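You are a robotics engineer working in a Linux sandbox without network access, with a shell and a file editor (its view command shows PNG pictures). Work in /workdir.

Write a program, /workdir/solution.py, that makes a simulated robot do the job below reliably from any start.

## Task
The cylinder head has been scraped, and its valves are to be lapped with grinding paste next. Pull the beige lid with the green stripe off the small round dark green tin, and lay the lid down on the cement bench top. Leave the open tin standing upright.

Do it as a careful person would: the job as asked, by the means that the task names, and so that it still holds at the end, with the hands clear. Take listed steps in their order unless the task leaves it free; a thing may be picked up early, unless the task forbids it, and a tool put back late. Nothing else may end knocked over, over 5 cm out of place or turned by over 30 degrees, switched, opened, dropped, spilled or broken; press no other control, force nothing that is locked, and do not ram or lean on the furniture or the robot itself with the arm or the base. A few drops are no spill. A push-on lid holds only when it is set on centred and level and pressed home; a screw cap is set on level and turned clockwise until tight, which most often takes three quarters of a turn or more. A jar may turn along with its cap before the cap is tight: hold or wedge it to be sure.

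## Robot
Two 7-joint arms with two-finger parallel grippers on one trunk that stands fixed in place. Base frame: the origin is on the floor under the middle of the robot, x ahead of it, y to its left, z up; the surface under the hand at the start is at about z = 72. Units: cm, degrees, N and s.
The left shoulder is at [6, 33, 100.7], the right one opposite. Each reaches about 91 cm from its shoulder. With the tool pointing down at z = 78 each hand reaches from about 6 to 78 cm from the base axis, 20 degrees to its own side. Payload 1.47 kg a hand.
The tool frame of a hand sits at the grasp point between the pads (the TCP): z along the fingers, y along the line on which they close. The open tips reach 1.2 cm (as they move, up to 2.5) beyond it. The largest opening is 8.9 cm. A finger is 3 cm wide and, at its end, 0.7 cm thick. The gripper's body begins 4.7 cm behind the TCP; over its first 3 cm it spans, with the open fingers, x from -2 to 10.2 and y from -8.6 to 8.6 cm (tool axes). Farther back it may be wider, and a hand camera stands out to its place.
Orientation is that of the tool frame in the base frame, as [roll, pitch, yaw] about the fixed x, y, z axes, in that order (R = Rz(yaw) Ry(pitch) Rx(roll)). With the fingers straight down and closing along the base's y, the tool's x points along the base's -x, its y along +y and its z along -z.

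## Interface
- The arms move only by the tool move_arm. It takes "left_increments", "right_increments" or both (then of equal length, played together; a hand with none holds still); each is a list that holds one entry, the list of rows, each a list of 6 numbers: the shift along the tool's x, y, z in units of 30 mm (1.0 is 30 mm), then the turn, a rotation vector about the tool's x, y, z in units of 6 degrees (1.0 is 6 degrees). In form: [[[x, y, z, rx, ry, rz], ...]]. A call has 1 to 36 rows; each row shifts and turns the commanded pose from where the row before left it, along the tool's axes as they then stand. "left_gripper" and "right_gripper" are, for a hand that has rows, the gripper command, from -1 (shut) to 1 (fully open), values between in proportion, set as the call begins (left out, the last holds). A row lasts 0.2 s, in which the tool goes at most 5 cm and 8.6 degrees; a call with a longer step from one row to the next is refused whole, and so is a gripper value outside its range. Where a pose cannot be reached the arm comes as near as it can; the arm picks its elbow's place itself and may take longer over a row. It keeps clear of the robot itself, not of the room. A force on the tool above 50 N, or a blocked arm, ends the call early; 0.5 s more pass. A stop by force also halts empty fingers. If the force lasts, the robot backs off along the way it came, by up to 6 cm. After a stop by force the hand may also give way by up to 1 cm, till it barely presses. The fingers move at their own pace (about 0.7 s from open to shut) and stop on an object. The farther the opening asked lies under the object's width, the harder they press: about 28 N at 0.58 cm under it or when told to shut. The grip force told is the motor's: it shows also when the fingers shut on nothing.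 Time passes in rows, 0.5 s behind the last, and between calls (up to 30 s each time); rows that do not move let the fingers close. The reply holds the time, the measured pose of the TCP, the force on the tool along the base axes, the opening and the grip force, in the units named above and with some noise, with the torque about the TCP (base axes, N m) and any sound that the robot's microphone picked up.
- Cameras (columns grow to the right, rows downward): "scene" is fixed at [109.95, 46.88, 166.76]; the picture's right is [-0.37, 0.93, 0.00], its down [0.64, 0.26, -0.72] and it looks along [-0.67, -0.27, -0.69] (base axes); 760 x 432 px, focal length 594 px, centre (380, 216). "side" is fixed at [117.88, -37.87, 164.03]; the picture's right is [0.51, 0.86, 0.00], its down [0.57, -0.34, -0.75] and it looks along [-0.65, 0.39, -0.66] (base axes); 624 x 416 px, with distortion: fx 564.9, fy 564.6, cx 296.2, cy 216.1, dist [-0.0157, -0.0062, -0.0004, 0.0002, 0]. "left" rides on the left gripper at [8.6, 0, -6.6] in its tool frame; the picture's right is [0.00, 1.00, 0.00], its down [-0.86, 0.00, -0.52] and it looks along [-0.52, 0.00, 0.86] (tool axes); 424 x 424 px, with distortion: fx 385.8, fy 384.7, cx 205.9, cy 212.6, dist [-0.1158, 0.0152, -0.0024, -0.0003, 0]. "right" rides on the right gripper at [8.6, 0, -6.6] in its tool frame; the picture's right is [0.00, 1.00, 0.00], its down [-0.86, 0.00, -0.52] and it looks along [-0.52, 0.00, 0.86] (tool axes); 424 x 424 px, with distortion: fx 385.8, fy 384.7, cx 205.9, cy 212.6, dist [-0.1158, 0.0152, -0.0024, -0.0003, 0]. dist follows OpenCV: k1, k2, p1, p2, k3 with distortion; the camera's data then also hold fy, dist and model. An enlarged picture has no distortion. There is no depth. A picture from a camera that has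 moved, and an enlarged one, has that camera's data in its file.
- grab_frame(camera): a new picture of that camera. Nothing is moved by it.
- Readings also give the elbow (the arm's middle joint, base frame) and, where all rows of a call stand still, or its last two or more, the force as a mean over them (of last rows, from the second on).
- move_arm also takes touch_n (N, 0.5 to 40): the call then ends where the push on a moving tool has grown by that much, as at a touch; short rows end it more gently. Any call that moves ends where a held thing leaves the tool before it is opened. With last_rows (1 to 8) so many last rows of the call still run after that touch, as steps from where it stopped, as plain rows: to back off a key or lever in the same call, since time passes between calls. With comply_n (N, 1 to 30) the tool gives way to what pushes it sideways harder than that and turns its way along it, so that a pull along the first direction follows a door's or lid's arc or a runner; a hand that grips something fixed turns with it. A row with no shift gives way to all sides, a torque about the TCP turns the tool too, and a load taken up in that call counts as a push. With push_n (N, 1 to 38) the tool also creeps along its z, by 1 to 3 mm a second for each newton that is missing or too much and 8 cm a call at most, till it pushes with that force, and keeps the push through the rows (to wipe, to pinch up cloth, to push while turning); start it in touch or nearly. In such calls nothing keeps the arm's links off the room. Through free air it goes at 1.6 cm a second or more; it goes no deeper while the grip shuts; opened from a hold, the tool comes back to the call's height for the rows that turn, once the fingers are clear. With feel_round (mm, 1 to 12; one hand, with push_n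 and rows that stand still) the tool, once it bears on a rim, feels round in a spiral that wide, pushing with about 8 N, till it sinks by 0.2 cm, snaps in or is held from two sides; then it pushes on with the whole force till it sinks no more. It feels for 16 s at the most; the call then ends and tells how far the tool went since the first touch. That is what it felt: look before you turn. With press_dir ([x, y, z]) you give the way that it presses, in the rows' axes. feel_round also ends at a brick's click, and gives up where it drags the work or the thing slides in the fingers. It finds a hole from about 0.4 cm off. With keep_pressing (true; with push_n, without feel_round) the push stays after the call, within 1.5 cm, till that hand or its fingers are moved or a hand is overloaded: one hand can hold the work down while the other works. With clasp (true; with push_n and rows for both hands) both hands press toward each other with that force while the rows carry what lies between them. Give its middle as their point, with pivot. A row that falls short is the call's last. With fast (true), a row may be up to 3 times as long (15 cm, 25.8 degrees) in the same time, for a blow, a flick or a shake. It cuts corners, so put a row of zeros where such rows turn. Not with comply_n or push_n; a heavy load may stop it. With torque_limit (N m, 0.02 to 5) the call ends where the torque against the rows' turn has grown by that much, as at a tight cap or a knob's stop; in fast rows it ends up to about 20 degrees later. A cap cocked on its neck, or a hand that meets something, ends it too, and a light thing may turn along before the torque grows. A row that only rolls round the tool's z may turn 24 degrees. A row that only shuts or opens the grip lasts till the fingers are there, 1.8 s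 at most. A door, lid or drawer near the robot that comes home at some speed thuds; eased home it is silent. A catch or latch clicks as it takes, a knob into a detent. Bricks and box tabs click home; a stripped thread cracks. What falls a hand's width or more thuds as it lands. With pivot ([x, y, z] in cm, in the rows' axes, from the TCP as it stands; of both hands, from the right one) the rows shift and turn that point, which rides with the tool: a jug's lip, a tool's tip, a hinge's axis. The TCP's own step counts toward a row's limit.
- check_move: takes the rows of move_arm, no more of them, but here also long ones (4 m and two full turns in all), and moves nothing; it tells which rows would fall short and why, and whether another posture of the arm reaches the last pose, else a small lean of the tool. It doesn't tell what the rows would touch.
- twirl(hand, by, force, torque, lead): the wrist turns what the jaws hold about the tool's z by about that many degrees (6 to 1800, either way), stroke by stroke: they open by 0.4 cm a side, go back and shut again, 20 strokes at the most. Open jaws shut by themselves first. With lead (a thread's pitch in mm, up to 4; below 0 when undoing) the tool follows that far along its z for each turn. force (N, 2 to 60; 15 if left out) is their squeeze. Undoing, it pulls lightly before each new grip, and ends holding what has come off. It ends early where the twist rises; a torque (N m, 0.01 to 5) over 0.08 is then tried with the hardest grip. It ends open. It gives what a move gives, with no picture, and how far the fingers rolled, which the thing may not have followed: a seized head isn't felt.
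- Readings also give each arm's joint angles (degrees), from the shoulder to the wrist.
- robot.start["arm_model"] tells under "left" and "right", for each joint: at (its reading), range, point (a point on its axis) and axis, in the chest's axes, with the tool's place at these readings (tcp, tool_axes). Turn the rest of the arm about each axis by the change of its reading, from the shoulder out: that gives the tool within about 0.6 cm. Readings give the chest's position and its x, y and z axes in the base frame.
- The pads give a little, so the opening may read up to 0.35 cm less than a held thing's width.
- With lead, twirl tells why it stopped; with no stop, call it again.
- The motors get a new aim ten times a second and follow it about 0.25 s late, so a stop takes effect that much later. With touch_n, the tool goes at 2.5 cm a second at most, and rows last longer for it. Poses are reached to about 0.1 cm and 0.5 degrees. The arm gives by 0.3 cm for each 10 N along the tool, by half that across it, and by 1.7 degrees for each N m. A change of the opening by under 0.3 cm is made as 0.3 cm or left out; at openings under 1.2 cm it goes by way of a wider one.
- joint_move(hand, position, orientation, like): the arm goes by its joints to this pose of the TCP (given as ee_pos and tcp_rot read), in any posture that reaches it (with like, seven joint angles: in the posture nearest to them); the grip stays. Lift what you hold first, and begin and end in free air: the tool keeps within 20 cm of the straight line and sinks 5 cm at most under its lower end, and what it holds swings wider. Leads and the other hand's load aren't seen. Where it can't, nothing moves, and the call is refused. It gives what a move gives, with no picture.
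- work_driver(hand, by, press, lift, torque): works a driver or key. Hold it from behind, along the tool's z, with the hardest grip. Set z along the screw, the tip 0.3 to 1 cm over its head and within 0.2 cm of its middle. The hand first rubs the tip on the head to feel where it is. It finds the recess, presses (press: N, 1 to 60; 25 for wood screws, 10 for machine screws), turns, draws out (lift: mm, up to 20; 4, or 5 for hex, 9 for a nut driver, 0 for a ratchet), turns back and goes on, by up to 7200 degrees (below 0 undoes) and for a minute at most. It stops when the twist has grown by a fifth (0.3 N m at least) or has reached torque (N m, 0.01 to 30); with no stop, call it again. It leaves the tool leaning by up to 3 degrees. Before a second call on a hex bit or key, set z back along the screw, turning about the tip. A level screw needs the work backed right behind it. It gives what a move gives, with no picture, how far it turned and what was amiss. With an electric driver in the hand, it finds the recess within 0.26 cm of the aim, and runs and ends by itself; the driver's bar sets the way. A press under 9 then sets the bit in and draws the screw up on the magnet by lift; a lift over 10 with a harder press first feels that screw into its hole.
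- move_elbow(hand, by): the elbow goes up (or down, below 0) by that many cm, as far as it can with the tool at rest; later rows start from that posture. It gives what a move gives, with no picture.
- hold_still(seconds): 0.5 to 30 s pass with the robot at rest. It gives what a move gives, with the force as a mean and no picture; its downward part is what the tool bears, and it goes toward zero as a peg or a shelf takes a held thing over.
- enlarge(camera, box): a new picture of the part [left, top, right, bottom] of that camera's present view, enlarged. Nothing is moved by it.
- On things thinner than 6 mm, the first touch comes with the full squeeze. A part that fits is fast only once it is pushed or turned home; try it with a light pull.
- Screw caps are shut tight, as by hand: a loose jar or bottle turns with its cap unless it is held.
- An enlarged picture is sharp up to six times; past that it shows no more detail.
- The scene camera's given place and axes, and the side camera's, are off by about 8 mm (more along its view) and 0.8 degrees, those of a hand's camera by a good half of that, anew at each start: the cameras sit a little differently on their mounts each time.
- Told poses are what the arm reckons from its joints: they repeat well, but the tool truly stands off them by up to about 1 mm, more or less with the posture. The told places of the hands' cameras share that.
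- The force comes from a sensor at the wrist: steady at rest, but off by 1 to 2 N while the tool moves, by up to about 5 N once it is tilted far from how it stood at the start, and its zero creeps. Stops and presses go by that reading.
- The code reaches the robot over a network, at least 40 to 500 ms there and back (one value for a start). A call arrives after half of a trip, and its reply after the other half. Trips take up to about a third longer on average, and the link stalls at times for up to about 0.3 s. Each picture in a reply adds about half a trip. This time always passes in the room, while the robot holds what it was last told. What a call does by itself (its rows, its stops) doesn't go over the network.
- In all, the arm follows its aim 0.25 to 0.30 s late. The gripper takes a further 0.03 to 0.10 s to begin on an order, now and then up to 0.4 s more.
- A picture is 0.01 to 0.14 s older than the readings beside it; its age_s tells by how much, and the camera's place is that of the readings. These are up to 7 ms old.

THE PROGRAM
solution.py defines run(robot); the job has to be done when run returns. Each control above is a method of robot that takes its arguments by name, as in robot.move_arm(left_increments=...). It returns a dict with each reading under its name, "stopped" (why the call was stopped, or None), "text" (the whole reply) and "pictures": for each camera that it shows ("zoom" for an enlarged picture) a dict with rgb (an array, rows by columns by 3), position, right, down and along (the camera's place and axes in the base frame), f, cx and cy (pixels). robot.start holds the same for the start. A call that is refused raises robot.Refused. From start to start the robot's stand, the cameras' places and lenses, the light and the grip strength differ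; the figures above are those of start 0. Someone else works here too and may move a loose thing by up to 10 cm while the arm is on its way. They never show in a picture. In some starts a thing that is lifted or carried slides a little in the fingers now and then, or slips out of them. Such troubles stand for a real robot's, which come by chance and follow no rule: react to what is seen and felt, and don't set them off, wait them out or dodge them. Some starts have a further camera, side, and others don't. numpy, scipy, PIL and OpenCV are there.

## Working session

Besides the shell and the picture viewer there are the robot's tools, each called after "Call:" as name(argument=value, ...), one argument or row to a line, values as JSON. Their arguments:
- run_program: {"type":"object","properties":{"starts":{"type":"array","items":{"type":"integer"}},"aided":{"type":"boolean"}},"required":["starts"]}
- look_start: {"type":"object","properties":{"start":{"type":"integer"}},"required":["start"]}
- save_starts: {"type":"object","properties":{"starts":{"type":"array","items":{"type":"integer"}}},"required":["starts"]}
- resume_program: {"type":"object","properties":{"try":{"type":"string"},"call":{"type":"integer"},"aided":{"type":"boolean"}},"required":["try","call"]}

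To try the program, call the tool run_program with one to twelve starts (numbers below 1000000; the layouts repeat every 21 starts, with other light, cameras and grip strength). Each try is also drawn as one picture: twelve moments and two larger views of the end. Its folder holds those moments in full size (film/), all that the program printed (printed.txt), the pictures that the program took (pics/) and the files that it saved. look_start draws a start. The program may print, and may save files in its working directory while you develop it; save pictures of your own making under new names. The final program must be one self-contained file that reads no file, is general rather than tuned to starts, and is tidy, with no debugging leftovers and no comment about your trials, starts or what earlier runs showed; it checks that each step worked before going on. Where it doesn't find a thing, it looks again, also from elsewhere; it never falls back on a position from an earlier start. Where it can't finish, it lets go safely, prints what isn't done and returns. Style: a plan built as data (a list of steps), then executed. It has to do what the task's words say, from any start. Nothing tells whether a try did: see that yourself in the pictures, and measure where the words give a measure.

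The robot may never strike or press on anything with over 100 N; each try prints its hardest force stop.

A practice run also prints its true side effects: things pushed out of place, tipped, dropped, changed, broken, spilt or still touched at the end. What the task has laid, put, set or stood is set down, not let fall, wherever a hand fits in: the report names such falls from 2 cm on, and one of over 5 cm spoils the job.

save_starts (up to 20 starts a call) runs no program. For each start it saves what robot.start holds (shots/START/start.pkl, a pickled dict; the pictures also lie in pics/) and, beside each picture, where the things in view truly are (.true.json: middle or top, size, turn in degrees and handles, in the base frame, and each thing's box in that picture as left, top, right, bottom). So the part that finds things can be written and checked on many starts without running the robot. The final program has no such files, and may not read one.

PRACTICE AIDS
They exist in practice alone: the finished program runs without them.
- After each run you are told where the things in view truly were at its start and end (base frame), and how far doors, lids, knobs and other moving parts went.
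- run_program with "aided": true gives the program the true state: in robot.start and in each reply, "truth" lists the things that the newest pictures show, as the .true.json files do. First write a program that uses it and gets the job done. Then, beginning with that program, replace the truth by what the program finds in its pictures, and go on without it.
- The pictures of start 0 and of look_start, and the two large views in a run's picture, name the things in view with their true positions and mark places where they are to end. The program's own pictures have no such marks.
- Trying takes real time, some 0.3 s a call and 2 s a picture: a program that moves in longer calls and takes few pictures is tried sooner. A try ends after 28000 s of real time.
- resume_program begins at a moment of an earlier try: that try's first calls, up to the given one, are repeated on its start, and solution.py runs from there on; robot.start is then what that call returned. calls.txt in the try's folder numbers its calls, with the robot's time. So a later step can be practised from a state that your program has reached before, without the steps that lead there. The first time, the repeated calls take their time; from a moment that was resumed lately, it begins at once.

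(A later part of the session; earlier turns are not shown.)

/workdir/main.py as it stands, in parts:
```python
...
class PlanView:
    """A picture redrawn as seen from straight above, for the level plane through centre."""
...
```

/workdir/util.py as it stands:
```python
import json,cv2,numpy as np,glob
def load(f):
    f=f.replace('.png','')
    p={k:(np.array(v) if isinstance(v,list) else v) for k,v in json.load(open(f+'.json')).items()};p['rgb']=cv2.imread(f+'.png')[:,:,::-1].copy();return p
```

View /workdir/start0/pics/000_scene.png

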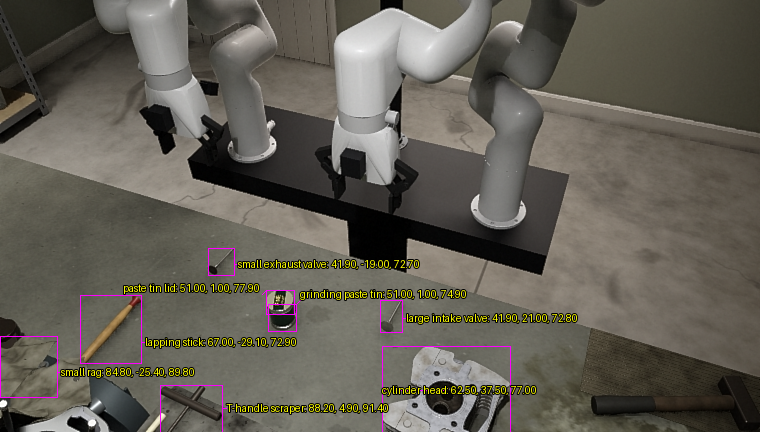

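```bash
cd /workdir && cat > t4.py <<'EOF'
import sys,glob
from main import *
from util import load
rows=[]
for st in (0,1,2,4,7):
    d=f'runs/007_start{st}/pics/'
    fs=sorted(glob.glob(d+'*.png'))
    sel=[f for f in fs if '000_scene' in f or '000_left' in f]+[f for f in fs if 'right' in f][2:4]+[f for f in fs if 'left' in f][2:3]
    import re
    tin=[float(x) for x in re.search(r'paste tin \[(.*?)\]',open(f'runs/007_start{st}/printed.txt').read()).group(1).split(',')]
    ims=[]
    for f in sel:
        p=load(f); v=PlanView(p,np.array([tin[0],tin[1]+10,72.]),28,0.25)
        ims.append((v.rgb*v.seen[...,None]).astype(np.uint8)[::-1,:,::-1])
    rows.append(np.hstack(ims))
cv2.imwrite('s.png',np.vstack(rows))
EOF
python t4.py
```

```text
(no output)
```

View /workdir/s.png

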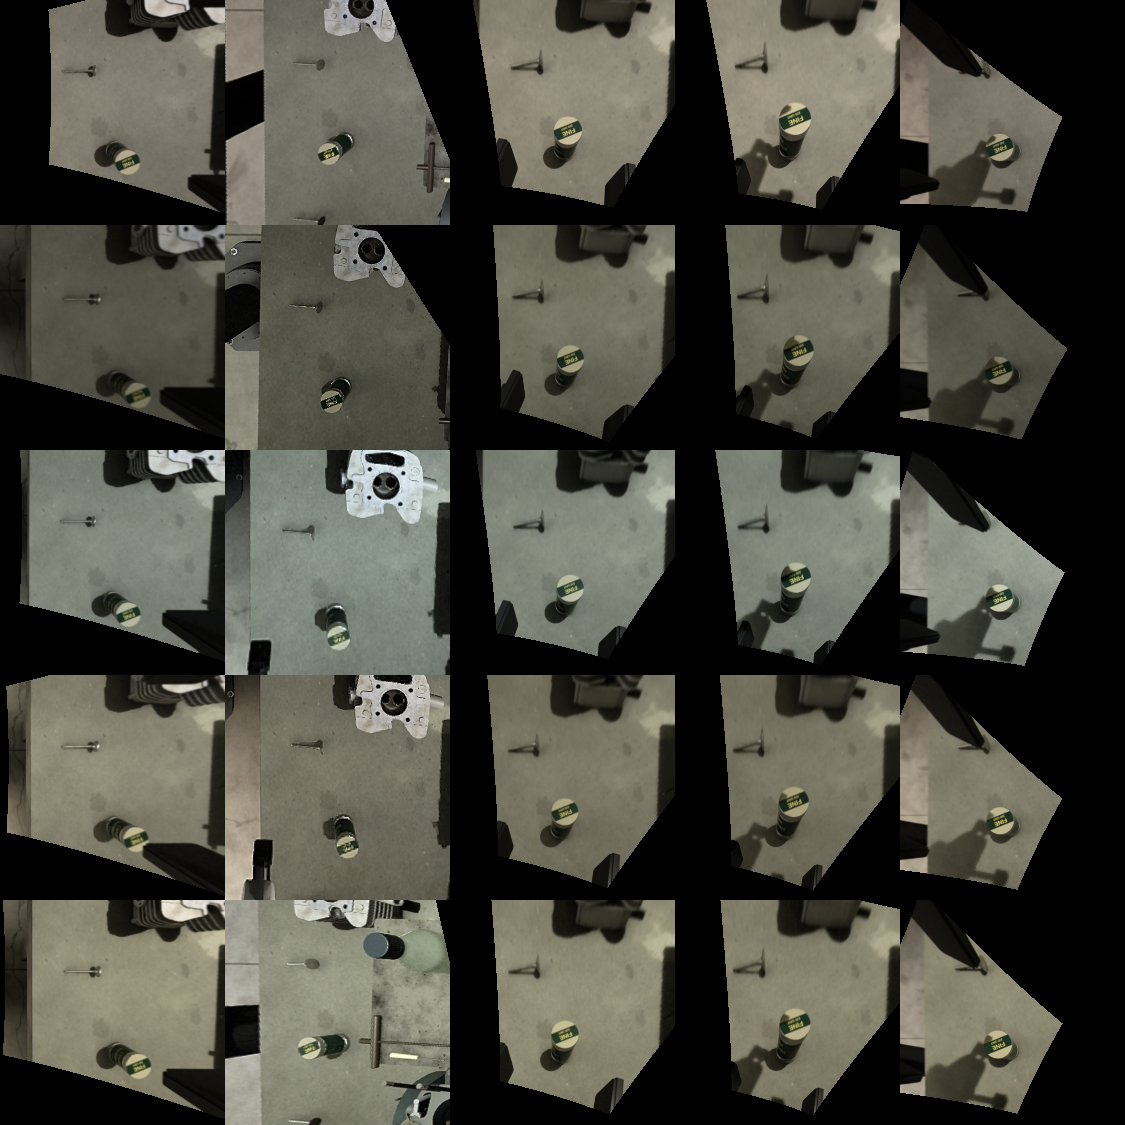

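```bash
cd /workdir && cat > t5.py <<'EOF'
import sys,glob,re
from main import *
from util import load
ims=[]
for st in (0,1,2,3,4,6,7,9,10,11):
    d=f'runs/007_start{st}/pics/'
    fs=sorted(glob.glob(d+'*.png'))
    tin=[float(x) for x in re.search(r'paste tin \[(.*?)\]',open(f'runs/007_start{st}/printed.txt').read()).group(1).split(',')]
    for cam in ('right','left'):
        f=[f for f in fs if cam in f][-1]
        p=load(f); v=PlanView(p,np.array([tin[0],tin[1],77.8]),5,0.04)
        ims.append((v.rgb*v.seen[...,None]).astype(np.uint8)[::-1,:,::-1])
cv2.imwrite('s.png',np.vstack([np.hstack(ims[i:i+4]) for i in range(0,20,4)]))
EOF
python t5.py
```

```text
(no output)
```

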